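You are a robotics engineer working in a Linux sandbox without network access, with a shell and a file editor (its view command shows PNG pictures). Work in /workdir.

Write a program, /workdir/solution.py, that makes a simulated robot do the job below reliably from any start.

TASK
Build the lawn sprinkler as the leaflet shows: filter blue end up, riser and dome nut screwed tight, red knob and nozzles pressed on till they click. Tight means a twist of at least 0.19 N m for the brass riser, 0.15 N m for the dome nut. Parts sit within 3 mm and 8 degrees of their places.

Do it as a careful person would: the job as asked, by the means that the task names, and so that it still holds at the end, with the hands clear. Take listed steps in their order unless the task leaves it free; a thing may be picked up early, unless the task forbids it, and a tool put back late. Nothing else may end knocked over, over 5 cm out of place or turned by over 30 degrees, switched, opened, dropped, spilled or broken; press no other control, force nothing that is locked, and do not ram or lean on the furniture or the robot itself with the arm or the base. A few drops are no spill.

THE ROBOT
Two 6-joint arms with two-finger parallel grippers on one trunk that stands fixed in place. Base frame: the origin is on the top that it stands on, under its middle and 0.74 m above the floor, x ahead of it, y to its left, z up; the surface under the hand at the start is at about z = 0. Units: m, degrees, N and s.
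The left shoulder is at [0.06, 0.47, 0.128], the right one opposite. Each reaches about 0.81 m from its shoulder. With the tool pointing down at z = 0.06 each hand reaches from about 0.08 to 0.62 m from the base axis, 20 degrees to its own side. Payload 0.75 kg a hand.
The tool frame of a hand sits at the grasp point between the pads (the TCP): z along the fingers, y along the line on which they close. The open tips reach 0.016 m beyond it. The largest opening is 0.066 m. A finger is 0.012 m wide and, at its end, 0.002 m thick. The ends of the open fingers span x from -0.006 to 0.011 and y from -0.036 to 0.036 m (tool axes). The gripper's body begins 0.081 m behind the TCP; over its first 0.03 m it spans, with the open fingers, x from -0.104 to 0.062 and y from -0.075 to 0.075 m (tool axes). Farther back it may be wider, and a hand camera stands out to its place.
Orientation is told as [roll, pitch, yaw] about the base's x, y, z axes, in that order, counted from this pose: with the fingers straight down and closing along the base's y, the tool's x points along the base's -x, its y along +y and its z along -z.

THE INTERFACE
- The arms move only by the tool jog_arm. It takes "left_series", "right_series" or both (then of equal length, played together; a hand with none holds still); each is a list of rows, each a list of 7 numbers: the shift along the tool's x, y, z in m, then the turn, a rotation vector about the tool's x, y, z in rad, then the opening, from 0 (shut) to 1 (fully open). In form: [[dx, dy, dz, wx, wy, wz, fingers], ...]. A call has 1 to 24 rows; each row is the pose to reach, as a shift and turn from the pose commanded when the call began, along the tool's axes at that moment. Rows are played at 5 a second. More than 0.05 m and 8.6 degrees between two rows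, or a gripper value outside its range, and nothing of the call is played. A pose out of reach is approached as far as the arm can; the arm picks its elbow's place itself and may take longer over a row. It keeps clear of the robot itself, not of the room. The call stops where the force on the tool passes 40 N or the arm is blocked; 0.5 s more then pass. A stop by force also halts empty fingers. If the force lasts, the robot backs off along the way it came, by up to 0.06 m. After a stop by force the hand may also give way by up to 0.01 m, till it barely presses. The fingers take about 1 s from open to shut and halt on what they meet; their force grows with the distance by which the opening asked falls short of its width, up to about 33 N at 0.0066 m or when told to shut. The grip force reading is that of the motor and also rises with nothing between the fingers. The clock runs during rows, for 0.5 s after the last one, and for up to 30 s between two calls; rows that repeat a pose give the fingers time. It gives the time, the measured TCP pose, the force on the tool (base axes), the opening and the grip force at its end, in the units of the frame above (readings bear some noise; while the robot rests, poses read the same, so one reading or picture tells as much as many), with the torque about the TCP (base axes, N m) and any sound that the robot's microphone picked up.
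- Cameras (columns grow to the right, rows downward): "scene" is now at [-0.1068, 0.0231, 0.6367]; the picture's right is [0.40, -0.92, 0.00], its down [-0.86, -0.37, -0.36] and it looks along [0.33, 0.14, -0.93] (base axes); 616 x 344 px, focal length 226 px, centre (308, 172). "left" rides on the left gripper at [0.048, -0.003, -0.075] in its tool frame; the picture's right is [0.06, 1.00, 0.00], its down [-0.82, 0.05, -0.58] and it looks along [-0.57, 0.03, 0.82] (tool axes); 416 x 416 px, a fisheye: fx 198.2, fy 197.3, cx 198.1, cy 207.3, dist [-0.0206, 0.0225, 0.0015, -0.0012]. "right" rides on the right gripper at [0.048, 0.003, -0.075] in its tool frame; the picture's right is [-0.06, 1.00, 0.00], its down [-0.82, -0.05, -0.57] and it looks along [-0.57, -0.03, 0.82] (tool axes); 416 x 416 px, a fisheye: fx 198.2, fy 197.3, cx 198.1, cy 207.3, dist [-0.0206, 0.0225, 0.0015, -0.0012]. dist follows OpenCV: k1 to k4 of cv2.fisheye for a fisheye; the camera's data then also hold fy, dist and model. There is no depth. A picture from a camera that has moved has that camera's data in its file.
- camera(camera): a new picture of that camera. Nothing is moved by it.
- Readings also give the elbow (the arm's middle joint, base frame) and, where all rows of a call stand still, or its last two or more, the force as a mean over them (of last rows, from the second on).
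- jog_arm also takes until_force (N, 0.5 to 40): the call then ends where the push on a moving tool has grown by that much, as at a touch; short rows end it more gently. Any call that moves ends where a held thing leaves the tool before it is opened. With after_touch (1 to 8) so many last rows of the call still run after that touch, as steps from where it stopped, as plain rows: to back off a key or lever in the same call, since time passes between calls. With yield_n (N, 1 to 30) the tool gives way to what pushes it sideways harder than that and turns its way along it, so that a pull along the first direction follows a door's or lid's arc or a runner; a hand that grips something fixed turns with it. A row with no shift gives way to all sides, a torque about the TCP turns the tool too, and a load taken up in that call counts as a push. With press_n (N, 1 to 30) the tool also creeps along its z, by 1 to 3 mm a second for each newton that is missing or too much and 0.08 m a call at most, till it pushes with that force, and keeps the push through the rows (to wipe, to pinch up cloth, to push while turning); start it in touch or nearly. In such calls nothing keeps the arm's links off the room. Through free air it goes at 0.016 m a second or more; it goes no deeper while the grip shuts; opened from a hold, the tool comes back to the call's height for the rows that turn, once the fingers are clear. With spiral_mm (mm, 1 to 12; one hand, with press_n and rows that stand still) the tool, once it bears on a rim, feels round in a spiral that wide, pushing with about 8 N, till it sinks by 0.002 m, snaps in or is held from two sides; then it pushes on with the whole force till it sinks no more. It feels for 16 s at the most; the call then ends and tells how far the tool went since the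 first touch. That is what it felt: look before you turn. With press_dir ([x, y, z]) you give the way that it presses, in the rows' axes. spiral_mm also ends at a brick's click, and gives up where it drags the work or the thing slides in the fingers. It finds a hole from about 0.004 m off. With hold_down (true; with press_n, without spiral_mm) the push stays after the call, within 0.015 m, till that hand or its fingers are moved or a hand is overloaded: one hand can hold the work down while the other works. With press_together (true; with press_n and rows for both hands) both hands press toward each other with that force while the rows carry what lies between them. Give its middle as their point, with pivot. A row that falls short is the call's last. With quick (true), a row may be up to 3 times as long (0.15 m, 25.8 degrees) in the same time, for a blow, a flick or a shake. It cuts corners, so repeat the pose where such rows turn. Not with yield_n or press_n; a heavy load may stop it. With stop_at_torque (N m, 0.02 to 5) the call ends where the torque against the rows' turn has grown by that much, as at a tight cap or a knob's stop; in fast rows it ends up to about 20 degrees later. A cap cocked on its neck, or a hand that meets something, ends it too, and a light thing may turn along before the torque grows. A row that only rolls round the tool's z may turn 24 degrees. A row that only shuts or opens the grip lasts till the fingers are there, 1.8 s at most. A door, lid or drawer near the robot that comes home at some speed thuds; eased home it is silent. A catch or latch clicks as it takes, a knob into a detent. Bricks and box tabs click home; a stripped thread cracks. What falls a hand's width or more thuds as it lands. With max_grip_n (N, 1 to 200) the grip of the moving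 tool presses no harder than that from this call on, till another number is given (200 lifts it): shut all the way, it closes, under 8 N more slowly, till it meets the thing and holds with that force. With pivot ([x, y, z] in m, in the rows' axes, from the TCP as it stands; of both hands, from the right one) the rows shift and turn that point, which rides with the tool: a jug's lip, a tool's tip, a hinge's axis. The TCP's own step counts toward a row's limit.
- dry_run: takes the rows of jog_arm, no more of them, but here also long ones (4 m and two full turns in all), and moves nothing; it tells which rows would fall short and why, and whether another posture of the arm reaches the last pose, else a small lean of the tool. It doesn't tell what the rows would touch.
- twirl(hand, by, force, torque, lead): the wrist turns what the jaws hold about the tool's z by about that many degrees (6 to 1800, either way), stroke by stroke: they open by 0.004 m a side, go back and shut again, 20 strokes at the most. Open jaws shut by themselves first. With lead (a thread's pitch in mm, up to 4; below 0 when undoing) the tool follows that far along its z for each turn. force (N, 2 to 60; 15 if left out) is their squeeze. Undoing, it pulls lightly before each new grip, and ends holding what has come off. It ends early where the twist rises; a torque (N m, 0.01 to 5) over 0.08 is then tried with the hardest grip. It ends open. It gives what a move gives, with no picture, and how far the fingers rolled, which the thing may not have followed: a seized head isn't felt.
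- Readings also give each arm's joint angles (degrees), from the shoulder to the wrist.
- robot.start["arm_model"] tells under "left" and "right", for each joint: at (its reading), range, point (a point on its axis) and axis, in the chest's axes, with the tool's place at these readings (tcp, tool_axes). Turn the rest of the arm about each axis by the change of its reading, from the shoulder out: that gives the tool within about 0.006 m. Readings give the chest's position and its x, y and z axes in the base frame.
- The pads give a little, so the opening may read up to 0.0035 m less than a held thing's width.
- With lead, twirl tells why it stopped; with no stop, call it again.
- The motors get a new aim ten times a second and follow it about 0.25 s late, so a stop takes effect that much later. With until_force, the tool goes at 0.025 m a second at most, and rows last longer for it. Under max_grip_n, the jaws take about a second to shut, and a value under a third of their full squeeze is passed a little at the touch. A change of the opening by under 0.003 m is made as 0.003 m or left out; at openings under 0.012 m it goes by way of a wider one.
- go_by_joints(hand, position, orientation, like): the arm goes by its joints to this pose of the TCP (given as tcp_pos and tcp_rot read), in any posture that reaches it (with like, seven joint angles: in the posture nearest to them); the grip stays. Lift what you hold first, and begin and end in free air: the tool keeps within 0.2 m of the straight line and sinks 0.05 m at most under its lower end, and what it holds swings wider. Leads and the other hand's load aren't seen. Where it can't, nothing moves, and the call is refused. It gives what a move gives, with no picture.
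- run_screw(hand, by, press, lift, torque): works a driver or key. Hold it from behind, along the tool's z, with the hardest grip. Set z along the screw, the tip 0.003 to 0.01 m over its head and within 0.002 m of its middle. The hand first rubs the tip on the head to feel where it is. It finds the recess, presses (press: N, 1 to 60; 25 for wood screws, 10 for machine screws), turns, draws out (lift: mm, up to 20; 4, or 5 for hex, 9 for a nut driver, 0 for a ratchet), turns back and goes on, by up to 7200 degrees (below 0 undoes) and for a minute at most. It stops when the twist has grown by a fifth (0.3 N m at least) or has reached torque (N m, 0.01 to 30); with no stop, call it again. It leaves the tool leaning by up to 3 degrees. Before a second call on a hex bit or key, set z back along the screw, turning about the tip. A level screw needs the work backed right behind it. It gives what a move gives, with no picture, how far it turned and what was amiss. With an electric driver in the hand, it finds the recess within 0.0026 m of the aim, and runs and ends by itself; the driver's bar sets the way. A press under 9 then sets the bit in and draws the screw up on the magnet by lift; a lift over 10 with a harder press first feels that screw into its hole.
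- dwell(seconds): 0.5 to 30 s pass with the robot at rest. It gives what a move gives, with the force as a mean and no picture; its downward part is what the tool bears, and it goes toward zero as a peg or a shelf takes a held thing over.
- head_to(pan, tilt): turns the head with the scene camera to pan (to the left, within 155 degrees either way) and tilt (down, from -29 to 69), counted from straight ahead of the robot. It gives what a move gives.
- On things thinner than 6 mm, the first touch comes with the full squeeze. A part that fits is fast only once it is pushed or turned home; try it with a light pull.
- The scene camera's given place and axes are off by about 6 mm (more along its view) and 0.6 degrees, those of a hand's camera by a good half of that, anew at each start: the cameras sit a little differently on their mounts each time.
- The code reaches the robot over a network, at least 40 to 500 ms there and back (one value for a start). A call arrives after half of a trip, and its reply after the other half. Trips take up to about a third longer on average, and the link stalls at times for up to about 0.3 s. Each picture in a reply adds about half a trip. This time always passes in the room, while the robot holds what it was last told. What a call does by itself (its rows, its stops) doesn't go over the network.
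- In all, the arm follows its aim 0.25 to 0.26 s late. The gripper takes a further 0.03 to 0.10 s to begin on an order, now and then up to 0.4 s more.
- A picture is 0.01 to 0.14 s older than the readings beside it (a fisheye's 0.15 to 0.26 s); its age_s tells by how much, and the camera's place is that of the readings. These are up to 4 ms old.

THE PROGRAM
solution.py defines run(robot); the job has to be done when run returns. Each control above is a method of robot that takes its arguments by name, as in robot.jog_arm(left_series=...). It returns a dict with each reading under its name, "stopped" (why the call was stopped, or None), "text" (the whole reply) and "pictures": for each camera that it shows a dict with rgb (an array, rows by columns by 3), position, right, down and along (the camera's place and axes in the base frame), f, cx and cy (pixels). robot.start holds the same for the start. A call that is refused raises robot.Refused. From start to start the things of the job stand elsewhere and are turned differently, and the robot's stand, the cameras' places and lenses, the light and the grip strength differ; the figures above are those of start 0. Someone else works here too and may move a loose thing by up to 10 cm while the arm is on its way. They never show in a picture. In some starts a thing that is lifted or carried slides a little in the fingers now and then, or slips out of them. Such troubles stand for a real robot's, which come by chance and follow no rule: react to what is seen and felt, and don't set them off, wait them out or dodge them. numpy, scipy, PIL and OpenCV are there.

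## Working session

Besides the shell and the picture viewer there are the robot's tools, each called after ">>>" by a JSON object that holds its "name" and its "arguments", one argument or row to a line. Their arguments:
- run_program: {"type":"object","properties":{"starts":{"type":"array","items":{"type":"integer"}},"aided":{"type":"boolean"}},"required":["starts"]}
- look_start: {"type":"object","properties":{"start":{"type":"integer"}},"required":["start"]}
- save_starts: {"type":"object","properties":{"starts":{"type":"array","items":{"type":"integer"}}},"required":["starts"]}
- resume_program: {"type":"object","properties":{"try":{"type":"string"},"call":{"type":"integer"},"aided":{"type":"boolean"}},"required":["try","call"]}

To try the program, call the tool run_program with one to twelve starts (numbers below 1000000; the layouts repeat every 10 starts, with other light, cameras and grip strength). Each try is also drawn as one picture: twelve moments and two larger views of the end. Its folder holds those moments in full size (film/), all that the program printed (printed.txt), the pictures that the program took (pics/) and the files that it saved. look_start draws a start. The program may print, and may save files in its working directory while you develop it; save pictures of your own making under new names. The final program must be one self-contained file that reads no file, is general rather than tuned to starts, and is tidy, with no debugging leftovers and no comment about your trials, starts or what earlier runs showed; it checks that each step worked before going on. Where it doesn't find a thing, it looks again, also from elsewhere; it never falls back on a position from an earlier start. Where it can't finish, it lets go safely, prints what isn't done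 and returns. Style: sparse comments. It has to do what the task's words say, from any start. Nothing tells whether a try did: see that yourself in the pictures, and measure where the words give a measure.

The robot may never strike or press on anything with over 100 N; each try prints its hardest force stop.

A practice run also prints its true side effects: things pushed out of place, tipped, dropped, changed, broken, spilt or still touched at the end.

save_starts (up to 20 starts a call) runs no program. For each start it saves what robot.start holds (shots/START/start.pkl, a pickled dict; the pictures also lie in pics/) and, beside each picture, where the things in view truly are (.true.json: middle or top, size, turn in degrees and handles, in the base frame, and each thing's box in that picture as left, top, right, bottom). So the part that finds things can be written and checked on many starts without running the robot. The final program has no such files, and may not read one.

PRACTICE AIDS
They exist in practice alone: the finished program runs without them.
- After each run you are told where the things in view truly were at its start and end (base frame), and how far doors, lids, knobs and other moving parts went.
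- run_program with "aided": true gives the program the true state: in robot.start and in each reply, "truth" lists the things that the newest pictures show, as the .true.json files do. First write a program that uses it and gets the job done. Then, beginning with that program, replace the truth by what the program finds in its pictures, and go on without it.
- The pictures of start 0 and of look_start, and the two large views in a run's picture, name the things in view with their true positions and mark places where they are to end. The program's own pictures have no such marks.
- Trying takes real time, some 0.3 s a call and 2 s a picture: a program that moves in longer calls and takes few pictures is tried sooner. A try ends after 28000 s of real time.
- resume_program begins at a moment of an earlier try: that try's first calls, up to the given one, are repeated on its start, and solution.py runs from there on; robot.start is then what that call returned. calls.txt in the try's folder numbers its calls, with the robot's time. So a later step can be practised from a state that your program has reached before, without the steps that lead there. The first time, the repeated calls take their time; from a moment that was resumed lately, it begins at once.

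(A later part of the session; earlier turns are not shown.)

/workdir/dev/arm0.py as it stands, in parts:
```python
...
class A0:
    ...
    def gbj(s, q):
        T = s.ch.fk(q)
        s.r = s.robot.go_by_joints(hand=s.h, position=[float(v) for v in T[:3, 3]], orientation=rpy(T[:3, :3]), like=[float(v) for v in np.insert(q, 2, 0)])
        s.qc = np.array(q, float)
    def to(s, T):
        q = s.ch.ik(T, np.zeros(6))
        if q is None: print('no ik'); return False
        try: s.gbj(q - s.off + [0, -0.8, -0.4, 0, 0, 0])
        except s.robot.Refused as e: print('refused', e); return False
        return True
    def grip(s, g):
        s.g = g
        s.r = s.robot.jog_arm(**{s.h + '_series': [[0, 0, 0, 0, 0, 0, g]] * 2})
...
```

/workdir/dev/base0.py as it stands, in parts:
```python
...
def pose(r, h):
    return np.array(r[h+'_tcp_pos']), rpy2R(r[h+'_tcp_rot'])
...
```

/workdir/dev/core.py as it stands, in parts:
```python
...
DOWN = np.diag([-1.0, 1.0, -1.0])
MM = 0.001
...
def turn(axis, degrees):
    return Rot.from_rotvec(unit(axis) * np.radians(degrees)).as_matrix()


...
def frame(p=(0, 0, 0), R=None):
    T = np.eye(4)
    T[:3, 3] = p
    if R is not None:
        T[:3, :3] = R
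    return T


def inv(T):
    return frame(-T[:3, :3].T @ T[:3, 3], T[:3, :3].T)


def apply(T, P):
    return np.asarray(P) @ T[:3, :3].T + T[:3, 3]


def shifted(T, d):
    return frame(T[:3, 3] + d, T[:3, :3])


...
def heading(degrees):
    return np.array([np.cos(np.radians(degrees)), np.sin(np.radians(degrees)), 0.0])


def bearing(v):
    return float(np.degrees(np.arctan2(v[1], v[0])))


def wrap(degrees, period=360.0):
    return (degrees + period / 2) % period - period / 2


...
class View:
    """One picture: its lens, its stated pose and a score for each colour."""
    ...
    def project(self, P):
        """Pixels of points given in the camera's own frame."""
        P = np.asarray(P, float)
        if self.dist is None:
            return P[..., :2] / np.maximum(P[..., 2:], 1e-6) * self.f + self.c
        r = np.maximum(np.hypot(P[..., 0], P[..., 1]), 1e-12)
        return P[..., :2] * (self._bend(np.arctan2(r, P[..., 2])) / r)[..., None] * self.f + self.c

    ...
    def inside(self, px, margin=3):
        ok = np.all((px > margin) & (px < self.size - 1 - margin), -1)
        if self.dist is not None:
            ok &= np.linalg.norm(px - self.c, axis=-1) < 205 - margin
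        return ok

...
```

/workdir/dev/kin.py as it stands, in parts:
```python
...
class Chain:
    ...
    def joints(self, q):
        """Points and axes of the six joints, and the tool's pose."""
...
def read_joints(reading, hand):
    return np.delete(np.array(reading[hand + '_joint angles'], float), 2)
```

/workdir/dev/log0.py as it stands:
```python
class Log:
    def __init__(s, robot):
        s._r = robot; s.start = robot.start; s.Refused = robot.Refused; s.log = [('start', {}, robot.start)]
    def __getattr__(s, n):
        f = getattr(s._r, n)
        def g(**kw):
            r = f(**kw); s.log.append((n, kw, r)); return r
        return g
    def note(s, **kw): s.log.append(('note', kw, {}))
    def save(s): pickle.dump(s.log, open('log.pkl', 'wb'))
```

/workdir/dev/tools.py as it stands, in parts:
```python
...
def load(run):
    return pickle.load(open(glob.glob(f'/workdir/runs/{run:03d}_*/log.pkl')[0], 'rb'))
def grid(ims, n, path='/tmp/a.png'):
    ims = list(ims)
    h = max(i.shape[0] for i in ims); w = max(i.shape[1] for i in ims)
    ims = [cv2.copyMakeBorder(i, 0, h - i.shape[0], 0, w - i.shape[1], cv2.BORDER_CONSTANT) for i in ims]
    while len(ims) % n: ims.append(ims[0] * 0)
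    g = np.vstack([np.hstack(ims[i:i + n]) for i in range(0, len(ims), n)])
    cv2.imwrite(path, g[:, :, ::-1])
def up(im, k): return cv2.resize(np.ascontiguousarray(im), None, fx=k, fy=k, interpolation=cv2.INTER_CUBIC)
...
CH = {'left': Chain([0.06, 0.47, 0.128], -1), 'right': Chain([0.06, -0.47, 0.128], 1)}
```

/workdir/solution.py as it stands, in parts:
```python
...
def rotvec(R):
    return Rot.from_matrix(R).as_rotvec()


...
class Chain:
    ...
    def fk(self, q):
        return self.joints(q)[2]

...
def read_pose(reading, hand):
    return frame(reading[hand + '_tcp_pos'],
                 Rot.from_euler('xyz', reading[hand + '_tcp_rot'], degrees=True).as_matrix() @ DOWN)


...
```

View /tmp/a.png

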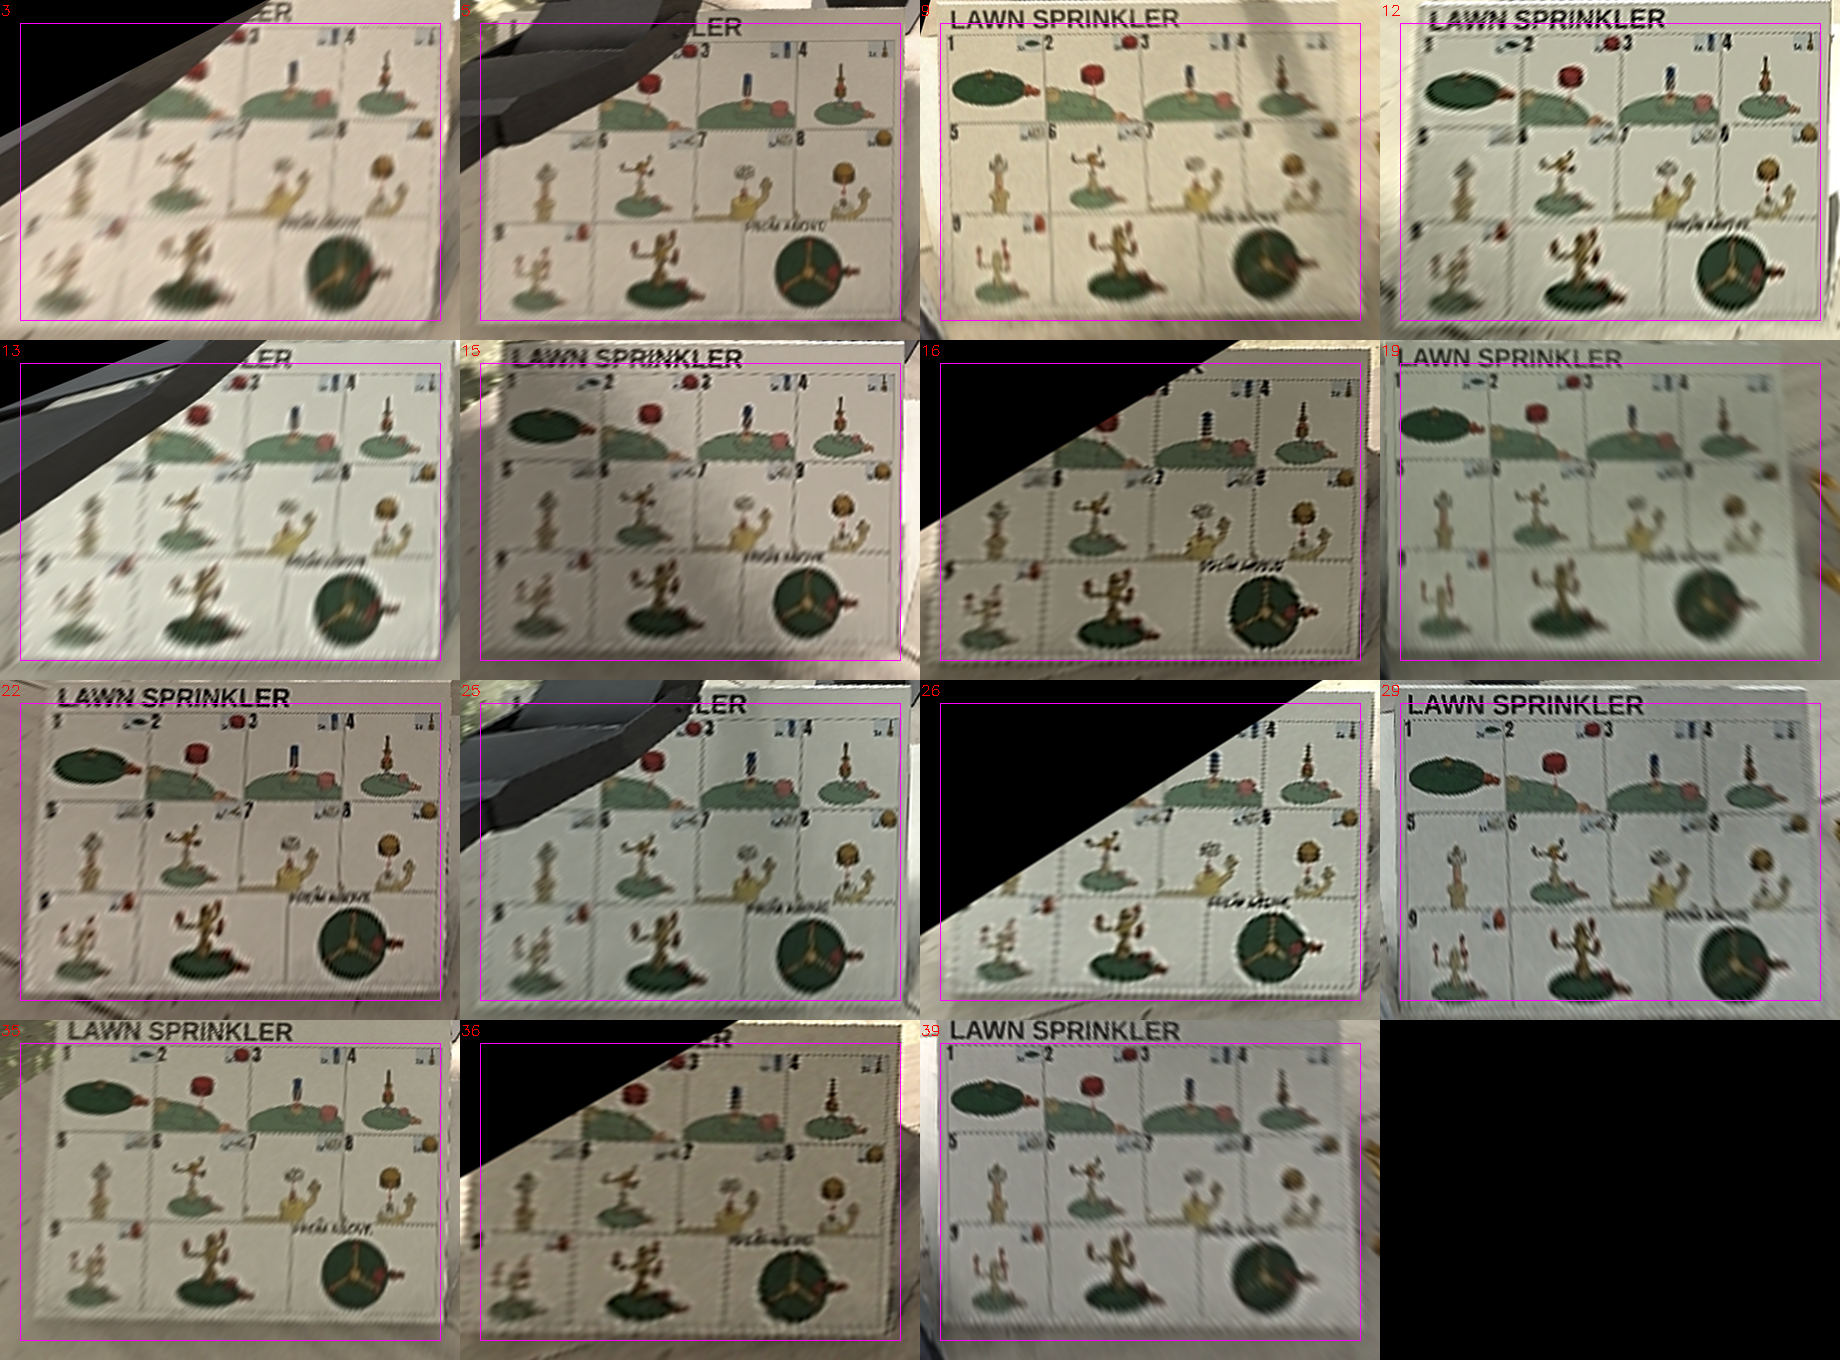

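```bash
cd /workdir; cat > /tmp/t3.py <<'E'
import sys; sys.path.insert(0,'dev')
from tools import *
D=[]
for s in [5,9,12,13,15,16,19,22,25,26,29,35,36,39]:
    st=pickle.load(open(f'shots/{s}/start.pkl','rb'))
    t=[x for x in json.load(open(f'shots/{s}/pics/000_scene.true.json'))['things'] if 'leaf' in x['name']][0]
    D.append((s,t,View(st['pictures']['scene'])))
def rect(t,v,lean,front,img):
    n=heading(t['yaw']-90); r=heading(t['yaw']); u=np.cos(np.radians(lean))*Z-np.sin(np.radians(lean))*n
    o=np.array([*t['centre'][:2],0])+front*n
    a,b=np.meshgrid(np.arange(-230,230)*MM,np.arange(350,-20,-1)*MM)
    px=v.project(apply(inv(v.pose),o+a[...,None]*r+b[...,None]*u))
    return cv2.remap(img,px[...,0].astype(np.float32),px[...,1].astype(np.float32),cv2.INTER_LINEAR), v.inside(px)
ims=[]
for lean in (27,30,33,36):
    R=[rect(t,v,lean,0.095,v.raw) for s,t,v in D]
    A=np.array([np.where(m[...,None],i/np.median(i[100:340,40:420],axis=(0,1)).clip(20)*180,np.nan) for i,m in R])
    im=np.nanmedian(A,0).clip(0,255).astype(np.uint8); 
    h=int(265/np.cos(np.radians(lean))); cv2.rectangle(im,(20,350-h),(440,350),(255,0,255),1)
    ims.append(up(im,2))
grid(ims,2)
E
python3 /tmp/t3.py 2>/dev/null
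```

```text
(no output)
```

View /tmp/a.png

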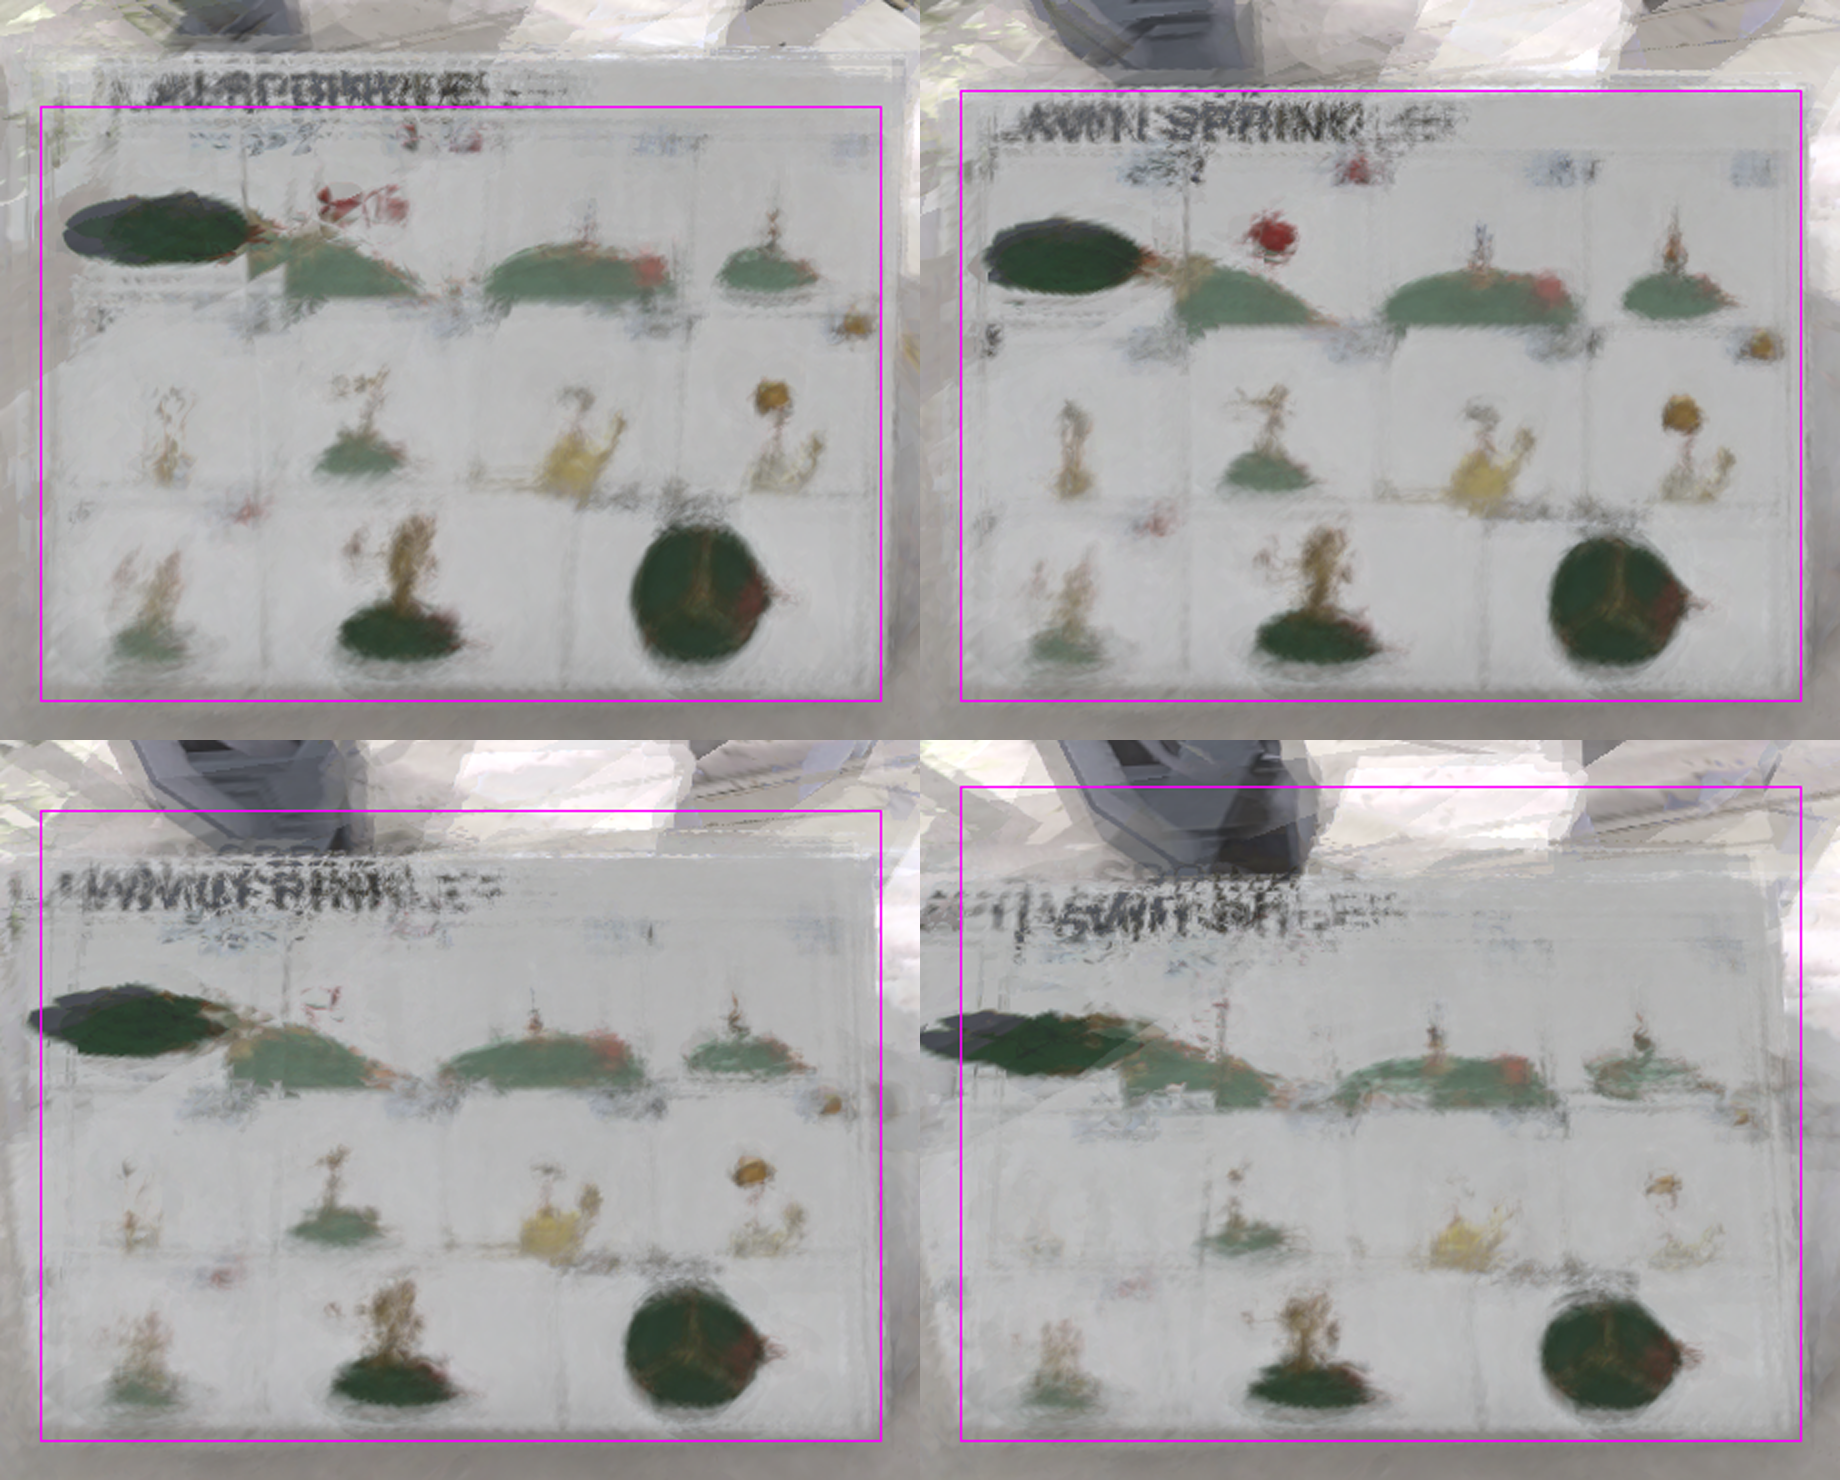

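```bash
cd /workdir; cat > /tmp/t3.py <<'E'
import sys; sys.path.insert(0,'dev')
from tools import *
def lever(ch,q):
    pts,ax,T=ch.joints(q); g=-Z
    P={'e':pts[2],'w':pts[4],'t':T[:3,3],'x':T[:3,3]+0.1*T[:3,0]}
    return lambda j,k: np.cross(P[k]-pts[j],g)@ax[j]
rows=[]
for run in (7,8):
    L=load(run); last={h:read_joints(L[0][2],h) for h in CH}; 
    for i,(n,kw,r) in enumerate(L):
        if n=='go_by_joints':
            h=kw['hand']; qc=np.delete(kw['like'],2); q=read_joints(r,h)
            q2=read_joints(L[i+1][2],h) if L[i+1][0]=='dwell' else q*np.nan
            rows.append((h,qc,q,np.sign(q-last[h])*(np.abs(q-last[h])>1.5),q2,r['time_s'])); last[h]=q
print(len(rows)); print('creep', np.nanmean([ (r[4]-r[2])*r[3] for r in rows],0), np.nanstd([ (r[4]-r[2]) for r in rows],0))
for h in CH:
  for j,keys in enumerate(['','ewt','wt','tx','tx','x']):
    A=[];b=[]
    for hh,qc,q,d,_,_ in rows:
        if hh!=h or d[j]==0: continue
        lv=lever(CH[h],q); f=[lv(j,k) for k in keys]
        A.append([1,d[j]]+f+([d[j]*abs(f[1 if j==1 else 0])] if j in(1,2,4) else [])); b.append(qc[j]-q[j])
    A,b=np.array(A),np.array(b); ok=np.abs(b-np.median(b))<3
    x=np.linalg.lstsq(A[ok],b[ok],rcond=None)[0]
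    print(h,j,ok.sum(),x,np.std((A@x-b)[ok]).round(3), np.median(np.abs(A@x-b)).round(3))
E
python3 /tmp/t3.py
```

```text
Traceback (most recent call last):
  File "/tmp/t3.py", line 13, in <module>
    q2=read_joints(L[i+1][2],h) if L[i+1][0]=='dwell' else q*np.nan
                                   ~^^^^^
IndexError: list index out of range
```

```bash
cd /workdir; sed -i "s/if L\[i+1\]\[0\]=='dwell'/if i+1<len(L) and L[i+1][0]=='dwell'/" /tmp/t3.py; python3 /tmp/t3.py; python3 - <<'E'
import sys; sys.path.insert(0,'dev')
from tools import *
L=load(8)
for n,kw,r in L[1:4]: print(n,kw,'\n',r.get('text'))
E
```

```text
124
creep [0.01 0.08 0.09 0.08 0.14 0.06] [0.04 0.08 0.1  0.13 0.12 0.1 ]
left 0 44 [-0.01  0.23] 0.109 0.06
left 1 50 [-0.02  0.24 -1.52 -1.17 -0.67  1.01] 0.137 0.07
left 2 54 [ 0.1   0.14 -3.11  0.86  0.84] 0.303 0.116
left 3 49 [ 0.01  0.21 -3.89  1.18] 0.235 0.148
left 4 57 [-0.03  0.04 -2.95  0.15  1.02] 0.191 0.138
left 5 58 [0.06 0.4  0.03] 0.255 0.149
right 0 49 [-0.03  0.27] 0.128 0.072
right 1 64 [ 0.05  0.12 -0.75 -1.46 -0.78  1.3 ] 0.103 0.083
right 2 63 [ 0.05  0.21 -1.58 -0.51  0.95] 0.127 0.095
right 3 50 [ 0.04  0.15 -2.68  0.35] 0.236 0.117
right 4 63 [ 0.    0.11 -1.82  1.    1.23] 0.16 0.123
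right 5 60 [ 0.03  0.35 -1.52] 0.266 0.15
go_by_joints {'hand': 'right', 'position': [0.3434898843716153, -0.47, 0.28560495001905606], 'orientation': [0.0, -10.000000000000002, 0.0], 'like': [0.0, -20.0, 0.0, 100.0, 0.0, 90.0, 0.0]} 
 time_s: 1.6
left_tcp_pos: [0.3403, 0.0909, 0.2128]
left_tcp_rot: [1.0, 0.8, -0.4]
left_wrist_force: [-1.1, -0.5, 0.2]
left_moment: [0.04, 0.0, 0.02]
left_finger_gap: 0.0661
left_grasp_force: 0.0
left_joint angles: [53.5, 24.4, 0.0, 58.8, 0.1, 98.2, 53.1]
left_elbow: [0.1662, 0.3271, 0.377]
right_tcp_pos: [0.3452, -0.4681, 0.2804]
right_tcp_rot: [-0.1, -8.7, -0.2]
right_wrist_force: [3.7, 0.5, 1.8]
right_moment: [-0.03, 0.06, -0.05]
right_finger_gap: 0.0661
right_grasp_force: 0.1
right_joint angles: [0.5, -19.0, 0.0, 100.1, -0.2, 90.2, 0.6]
right_elbow: [0.0192, -0.47, 0.4311]
chest position: [-0.0, -0.0001, 0.1281]
chest axes: [[1.0, -0.0001, 0.0], [0.0001, 1.0, 0.0], [0.0, 0.0, 1.0]]
head pan, tilt: [-16.3, 68.8]
go_by_joints {'hand': 'left', 'position': [0.3434898843716153, 0.47, 0.28560495001905606], 'orientation': [0.0, -10.000000000000002, 0.0], 'like': [0.0, -20.0, 0.0, 100.0, 0.0, 90.0, 0.0]} 
 time_s: 3.5
left_tcp_pos: [0.3451, 0.469, 0.2808]
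left_tcp_rot: [0.0, -8.9, 0.2]
left_wrist_force: [2.9, 0.6, 2.2]
left_moment: [0.05, -0.01, 0.04]
left_finger_gap: 0.0661
left_grasp_force: 0.1
left_joint angles: [0.2, -19.1, 0.0, 100.1, 0.0, 90.2, 0.3]
left_elbow: [0.018, 0.4699, 0.431]
right_tcp_pos: [0.3451, -0.4682, 0.2803]
right_tcp_rot: [-0.1, -8.7, -0.1]
right_wrist_force: [2.3, 0.7, 1.0]
right_moment: [0.02, 0.0, 0.0]
right_finger_gap: 0.0661
right_grasp_force: 0.0
right_joint angles: [0.4, -19.0, 0.0, 100.1, -0.2, 90.2, 0.5]
right_elbow: [0.0192, -0.47, 0.4311]
chest position: [-0.0, -0.0001, 0.1281]
chest axes: [[1.0, 0.0001, 0.0], [-0.0001, 1.0, 0.0], [0.0, 0.0, 1.0]]
head pan, tilt: [-16.3, 68.8]
go_by_joints {'hand': 'left', 'position': [0.38103201637035355, 0.3070180904273728, 0.10588460534976293], 'orientation': [1.7654488545162117, 2.579324093277403, -83.06741203445802], 'like': [28.64947438848013, 4.665298343224603, 0.0, 108.24256672036195, -3.39, 67.19213493641344, -53.14052561151987]} 
 time_s: 5.0
left_tcp_pos: [0.3804, 0.3081, 0.1044]
left_tcp_rot: [1.5, 2.8, -82.2]
left_wrist_force: [1.0, -1.3, 1.4]
left_moment: [0.0, 0.05, 0.09]
left_finger_gap: 0.0661
left_grasp_force: 0.1
left_joint angles: [28.5, 4.8, 0.0, 108.4, -3.4, 67.3, -52.4]
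left_elbow: [0.134, 0.4301, 0.4221]
right_tcp_pos: [0.345, -0.4683, 0.2802]
right_tcp_rot: [-0.1, -8.7, -0.1]
right_wrist_force: [2.5, 0.4, 1.5]
right_moment: [0.0, 0.04, -0.03]
right_finger_gap: 0.0661
right_grasp_force: 0.1
right_joint angles: [0.4, -19.0, 0.0, 100.1, -0.2, 90.2, 0.5]
right_elbow: [0.018, -0.4699, 0.431]
chest position: [-0.0, -0.0001, 0.1281]
chest axes: [[1.0, 0.0, 0.0], [0.0, 1.0, 0.0], [0.0, 0.0, 1.0]]
head pan, tilt: [-16.3, 68.8]
```

```bash
cd /workdir; python3 - <<'E'
import sys; sys.path.insert(0,'dev')
from tools import *
for s in (0,13,24,39):
    st=pickle.load(open(f'shots/{s}/start.pkl','rb'))
    m=st['arm_model']
    if s==0: print(m.keys(), m['left'])
    print(st['chest position'], [ (read_pose(st,h)[:3,3]-CH[h].fk(read_joints(st,h))[:3,3])*1000 for h in CH])
    for h in CH:
        v=View(st['pictures'][h]); M=inv(read_pose(st,h))@v.pose; print(M[:3,3]*1000, np.degrees(rotvec(M[:3,:3])))
print({k:v for k,v in st['pictures']['left'].items() if k!='rgb'})
L=load(5)
for n,kw,r in L:
    if n=='dry_run': print(kw, r); break
E
grep -l dry_run runs/*/solution.py
```

```text
dict_keys(['left', 'right']) {'at': [48.87, -2.14, 0.0, 73.37, 0.02, 109.87, 48.75], 'range': [[-175.0, 175.0], [-104.0, 70.0], [0.0, 0.0], [2.0, 178.0], [-175.0, 175.0], [-105.0, 126.0], [-175.0, 175.0]], 'point': [[0.06, 0.47, -0.048], [0.06, 0.47, 0.0], [0.06, 0.47, 0.0], [0.0918, 0.4336, 0.302], [0.2163, 0.291, 0.3664], [0.2786, 0.2197, 0.3986], [0.2773, 0.2211, 0.2939]], 'axis': [[0.0, 0.0, -1.0], [0.7532, 0.6578, 0.0], [0.0, 0.0, 0.0], [0.7532, 0.6578, 0.0], [-0.6228, 0.7132, -0.3218], [0.7533, 0.6577, -0.0003], [0.0128, -0.0142, 0.9998]], 'slides': [False, False, False, False, False, False, False], 'tcp': [0.2761, 0.2225, 0.1989], 'tool_axes': [[-0.9999, 0.0014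, 0.0121], [0.0016, 0.9999, 0.0142], [-0.012, 0.0142, -0.9998]]}
[0.0002, -0.0, 0.1281] [array([0.16, 0.04, 0.69]), array([ 0.02, -0.06,  0.22])]
[ 47.1   -3.35 -74.18] [-28.11 -26.33  83.64]
[ 47.49   4.19 -74.04] [-26.86 -28.43  90.23]
[-0.0001, -0.0, 0.1281] [array([ 0.25, -0.09, -0.14]), array([-0.17, -0.01,  0.12])]
[ 47.66  -2.02 -74.4 ] [-28.08 -26.51  83.62]
[ 49.3    2.77 -73.67] [-26.89 -28.51  90.25]
[0.0001, -0.0, 0.1279] [array([ 0.24, -0.16, -0.51]), array([ 0.38,  0.05, -0.05])]
[ 48.13  -3.54 -74.61] [-28.07 -26.31  83.77]
[ 46.9    3.01 -73.92] [-26.87 -28.39  90.29]
[-0.0001, 0.0, 0.128] [array([0.22, 0.19, 0.27]), array([-0.  ,  0.49,  0.25])]
[ 47.3   -2.1  -74.46] [-28.01 -26.48  83.7 ]
[ 49.    3.1 -74. ] [-26.88 -28.55  90.28]
{'position': array([0.23, 0.21, 0.39]), 'right': array([-0.05,  1.  ,  0.01]), 'down': array([0.82, 0.04, 0.57]), 'along': array([ 0.56,  0.04, -0.82]), 'f': 198.2, 'cx': 198.1, 'cy': 207.3, 'fy': 197.3, 'dist': array([-0.02,  0.02,  0.  , -0.  ]), 'model': 'fisheye', 'age_s': 0.19}
{'left_series': [[0.3, 0, 0, 0, 0, 0, 1], [0.0, 0.5, 0, 0, 0, 0, 1]]} {'stopped': None, 'text': "left hand would fall short: row 1, 2 (row 1: the arm would meet the robot's body; short by 0.118 m and 0.0 degrees; another posture of the arm reaches the last pose)", 'left hand would fall short': "row 1, 2 (row 1: the arm would meet the robot's body; short by 0.118 m and 0.0 degrees; another posture of the arm reaches the last pose)", 'truth': [{'name': 'sprinkler foot', 'centre': [0.191, 0.141, 0.023], 'size': [0.212, 0.17, 0.046], 'yaw': -138.0, 'tilt': 0, 'foot_top_z': [0.0, 0.046]}, {'name': 'water filter', 'centre': [0.287, 0.236, 0.018], 'size': [0.013, 0.013, 0.036], 'yaw': 124.0, 'tilt': 0, 'foot_top_z': [0.0, 0.036]}, {'name': 'nylon bush',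 'centre': [0.398, 0.469, 0.018], 'size': [0.024, 0.024, 0.008], 'yaw': -112.0, 'tilt': 0, 'foot_top_z': [0.014, 0.022]}, {'name': 'nylon bush', 'centre': [0.38, 0.423, 0.018], 'size': [0.024, 0.024, 0.008], 'yaw': -112.0, 'tilt': 0, 'foot_top_z': [0.014, 0.022]}, {'name': 'sprinkler rotor', 'centre': [0.028, -0.174, 0.016], 'size': [0.134, 0.118, 0.032], 'yaw': 146.0, 'tilt': 0, 'foot_top_z': [0.0, 0.032]}, {'name': 'brass riser', 'centre': [0.141, 0.334, 0.013], 'size': [0.032, 0.037, 0.113], 'yaw': -4.0, 'tilt': 96, 'foot_top_z': [-0.008, 0.035]}, {'name': 'spray nozzle', 'centre': [0.037, 0.165, 0.008], 'size': [0.016, 0.016, 0.021], 'yaw': -126.0, 'tilt': 90, 'foot_top_z': [0.0, 0.016]}, {'name': 'spray nozzle', 'centre': [-0.019, 0.211, 0.008], 'size': [0.016, 0.016, 0.021], 'yaw': 99.0, 'tilt': 90, 'foot_top_z': [0.0, 0.016]}, {'name': 'spray nozzle', 'centre': [0.093, -0.022, 0.008], 'size': [0.016, 0.016, 0.021], 'yaw': -139.0, 'tilt': 90, 'foot_top_z': [0.0, 0.016]}, {'name': 'dome nut', 'centre': [0.191, 0.42, 0.012], 'size': [0.028, 0.028, 0.023], 'yaw': -55.0, 'tilt': 0, 'foot_top_z': [0.0, 0.023]}, {'name': 'flow knob', 'centre': [0.442, 0.353, 0.008], 'size': [0.03, 0.03, 0.016], 'yaw': 166.0, 'tilt': 0, 'foot_top_z': [0.0, 0.016]}, {'name': 'parts board', 'centre': [0.379, 0.421, 0.01], 'size': [0.15, 0.044, 0.02], 'yaw': -112.0, 'tilt': 0, 'foot_top_z': [0.0, 0.02]}, {'name': 'leaflet', 'centre': [0.525, 0.07, 0.133], 'size': [0.42, 0.193, 0.265], 'yaw': -151.0, 'tilt': 0, 'foot_top_z': [0.0, 0.265]}], 'pictures': {}}
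runs/005_start16/solution.py
```

```bash
cd /workdir; cat > dev/kin.py <<'E'


# ---------------------------------------------------------------- the arm's kinematics

LIMITS = np.array([[-170, 170], [-100, 68], [22, 170], [-130, 130], [14, 122], [-170, 170]], float)
LINKS = np.array([[0, 0, 0], [0, 0, 0], [0.05955, 0, 0.3], [0, 0, 0.2], [0, 0, 0.1], [0, 0, 0.105]])
TOOL = 0.0948


def about(axis, degrees):
    a = np.radians(degrees)
    i, j, k = (2, 0, 1) if axis == 'y' else (0, 1, 2)
    R = np.zeros(np.shape(a) + (3, 3))
    R[..., i, i] = R[..., j, j] = np.cos(a)
    R[..., j, i], R[..., i, j], R[..., k, k] = np.sin(a), -np.sin(a), 1
    return R


class Chain:
    def __init__(self, shoulder, sense):
        self.shoulder, self.sense = np.array(shoulder, float), sense

    def links(self, q):
        """Origins and axes of the six links, for one posture or for many."""
        q = np.asarray(q, float)
        p, R, points, axes = self.shoulder + np.zeros(q.shape[:-1] + (3,)), np.eye(3), [], []
        for j, kind in enumerate('zyyzyz'):
            p = p + R @ LINKS[j]
            R = R @ about(kind, q[..., j] * (1 if kind == 'y' else self.sense))
            points.append(p)
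            axes.append(R)
        return points, axes

    def joints(self, q):
        """Points and axes of the six joints, and the tool's pose."""
        points, R = self.links(q)
        axes = [r[:, 1] if kind == 'y' else r[:, 2] * self.sense for r, kind in zip(R, 'zyyzyz')]
        return np.array(points), np.array(axes), frame(points[5] + R[5][:, 2] * TOOL, R[5])

    def fk(self, q):
        return self.joints(q)[2]

    def jacobian(self, q, point=None):
        points, axes, T = self.joints(q)
        return np.vstack([np.cross(axes, (T[:3, 3] if point is None else point) - points).T, axes.T])

    def ik(self, T, near=None):
        """Joint angles for a pose, or None out of reach. The rolls stay near those of `near`."""
        w = T[:3, 3] - T[:3, 2] * (TOOL + LINKS[5, 2]) - self.shoulder
        upper, fore = np.linalg.norm(LINKS[2]), LINKS[3, 2] + LINKS[4, 2]
        kink = np.degrees(np.arctan2(LINKS[2, 0], LINKS[2, 2]))
        c = (w @ w - upper ** 2 - fore ** 2) / (2 * upper * fore)
        if abs(c) > 1:
            return None
        bend, swing = np.arccos(c), bearing(w)
        lift = np.degrees(np.arctan2(np.hypot(w[0], w[1]), w[2])
                          - np.arctan2(fore * np.sin(bend), upper + fore * c)) - kink
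        elbow = np.degrees(bend) + kink
        W = (about('z', swing) @ about('y', lift + elbow)).T @ T[:3, :3]
        q = np.array([swing, lift, elbow, bearing(W[:, 2]), np.degrees(np.arccos(np.clip(W[2, 2], -1, 1))),
                      bearing([-W[2, 0], W[2, 1]])])
        q[[0, 3, 5]] *= self.sense
        if near is not None:
            q[[0, 3, 5]] = near[[0, 3, 5]] + wrap(q[[0, 3, 5]] - near[[0, 3, 5]])
        return q


def read_pose(reading, hand):
    return frame(reading[hand + '_tcp_pos'],
                 Rot.from_euler('xyz', reading[hand + '_tcp_rot'], degrees=True).as_matrix() @ DOWN)


def read_joints(reading, hand):
    return np.delete(np.array(reading[hand + '_joint angles'], float), 2)


def grip_axes(azimuth, pitch=0.0):
    """Tool axes: the camera looks toward `azimuth`, and `pitch` swings the fingers that way."""
    return turn(Z, azimuth) @ turn(Y, -pitch) @ DOWN
E
cat > dev/e6.py <<'E'
import re
def body(robot):
    R = A0(robot, 'right', np.zeros(6)); L = A0(robot, 'left', np.zeros(6))
    L.gbj(np.array([-10, -30, 100, 0, 90, 0.])); R.gbj(np.array([20, -10, 90, 0, 90, 0.]))
    T0 = R.ch.fk(R.qc)
    out = []
    rng = np.random.default_rng(0)
    def probe(Ta, Tb, tag, g=1):
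        rows = []
        qa = R.ch.ik(Ta)
        if qa is None or R.ch.ik(Tb) is None or np.any(qa < LIMITS[:, 0]) or np.any(qa > LIMITS[:, 1]): return
        for T in [R.ch.fk(R.qc + (qa - R.qc) * t) for t in (0.33, 0.66, 1)] + [Tb]:
            D = inv(T0) @ T
            rows.append([*map(float, D[:3, 3]), *map(float, rotvec(D[:3, :3])), g])
        r = robot._r.dry_run(right_series=rows)
        out.append((tag, Ta, Tb, r['text']))
    for i in range(330):
        phi = rng.uniform(-120, 45); z = rng.choice([0.02, 0.02, 0.1, 0.2, 0.35]); Rr = grip_axes(rng.uniform(-180, 180), rng.choice([0, 0, 20, 45, -30]))
        probe(frame(0.27 * heading(phi) + z * Z, Rr), frame(z * Z - 0.02 * heading(phi), Rr), 'mast')
    for i in range(110):
        phi = rng.uniform(0, 100); z = rng.choice([0.02, 0.02, 0.1]); Rr = grip_axes(rng.uniform(-180, 180), rng.choice([0, 0, -20, 30, -30]))
        s = np.array([0.06, -0.47, z])
        probe(frame(s + 0.33 * heading(phi), Rr), frame(s + 0.05 * heading(phi), Rr), 'self')
    pickle.dump(out, open('dry.pkl', 'wb'))
    # stiffness
    R.grip(0)
    for p, az, pitch in (((0.4, -0.2), 40, 0), ((0.5, -0.28), 30, 0), ((0.3, -0.28), 40, 0), ((0.5, -0.28), 30, 40)):
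        R.to(frame([*p, 0.08], grip_axes(az, pitch)))
        R.to(frame([*p, 0.04], grip_axes(az, pitch)))
        Tc = R.ch.fk(R.qc)
        for k in range(24):
            d = Tc[:3, :3].T @ (-Z * 0.003)
            r = robot.jog_arm(right_series=[[*map(float, d), 0, 0, 0, 0]] * 2)
            Tc = shifted(Tc, -Z * 0.003)
            robot.note(tag='press', qc=R.ch.ik(Tc), p=p)
            if r['stopped'] or np.linalg.norm(r['right_wrist_force']) > 33: break
        print(p, k, r['stopped'], r['right_wrist_force'], r['right_tcp_pos'], Tc[:3, 3])
        robot.jog_arm(right_series=[[*map(float, Tc[:3, :3].T @ (Z * 0.02 * (i + 1))), 0, 0, 0, 0] for i in range(4)])
E
cat dev/core.py dev/kin.py dev/log0.py dev/arm0.py dev/e6.py > solution.py; python3 -c "import solution"
```

```text
(no output)
```

>>> {"name": "run_program", "arguments": {
  "starts": [16],
  "aided": true
}}

```text
start 16: the program ran to its end; ended at 191 s after 377 calls; force stops 0; side effects: none; picture: runs/009_start16/film.png
truly, at the start (base frame, m): sprinkler foot middle [0.191, 0.141, 0.023], turned -138.0 degrees; water filter middle [0.287, 0.236, 0.018], turned 124.0 degrees; nylon bush middle [0.398, 0.469, 0.018], turned -112.0 degrees; nylon bush middle [0.38, 0.423, 0.018], turned -112.0 degrees; sprinkler rotor middle [0.028, -0.174, 0.016], turned 146.0 degrees; brass riser middle [0.141, 0.334, 0.013], turned -4.0 degrees; spray nozzle middle [0.037, 0.165, 0.008], turned -126.0 degrees; spray nozzle middle [-0.019, 0.211, 0.008], turned 99.0 degrees; spray nozzle middle [0.093, -0.022, 0.008], turned -139.0 degrees; dome nut middle [0.191, 0.42, 0.012], turned -55.0 degrees; flow knob middle [0.442, 0.353, 0.008], turned 166.0 degrees; parts board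 middle [0.379, 0.421, 0.01], turned -112.0 degrees; leaflet middle [0.525, 0.07, 0.133], turned -151.0 degrees
truly, at the end (base frame, m): sprinkler foot middle [0.191, 0.141, 0.023], turned -138.0 degrees; water filter middle [0.287, 0.236, 0.018], turned 124.0 degrees; nylon bush middle [0.398, 0.469, 0.018], turned -112.0 degrees; nylon bush middle [0.38, 0.423, 0.018], turned -112.0 degrees; sprinkler rotor middle [0.028, -0.174, 0.016], turned 146.0 degrees; brass riser middle [0.141, 0.334, 0.013], turned -4.0 degrees; spray nozzle middle [0.037, 0.165, 0.008], turned -126.0 degrees; spray nozzle middle [-0.019, 0.211, 0.008], turned 99.0 degrees; spray nozzle middle [0.093, -0.022, 0.008], turned -139.0 degrees; dome nut middle [0.191, 0.42, 0.012], turned -55.0 degrees; flow knob middle [0.442, 0.353, 0.008], turned 166.0 degrees; parts board middle [0.379, 0.421, 0.01], turned -112.0 degrees; leaflet middle [0.525, 0.07, 0.133], turned -151.0 degrees
(0.4, -0.2) 15 None [-9.1, -7.8, 33.1] [0.4021, -0.1999, 0.0156] [ 0.4 -0.2 -0. ]
(0.5, -0.28) 16 None [-13.5, -6.8, 31.9] [0.5018, -0.2801, 0.0159] [ 0.5  -0.28 -0.  ]
(0.3, -0.28) 12 None [-9.3, -7.9, 36.3] [0.3028, -0.2789, 0.0155] [ 0.3  -0.28  0.01]
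(0.5, -0.28) 23 None [-3.6, -6.2, 22.3] [0.518, -0.2867, -0.001] [ 0.5  -0.28 -0.02]
```

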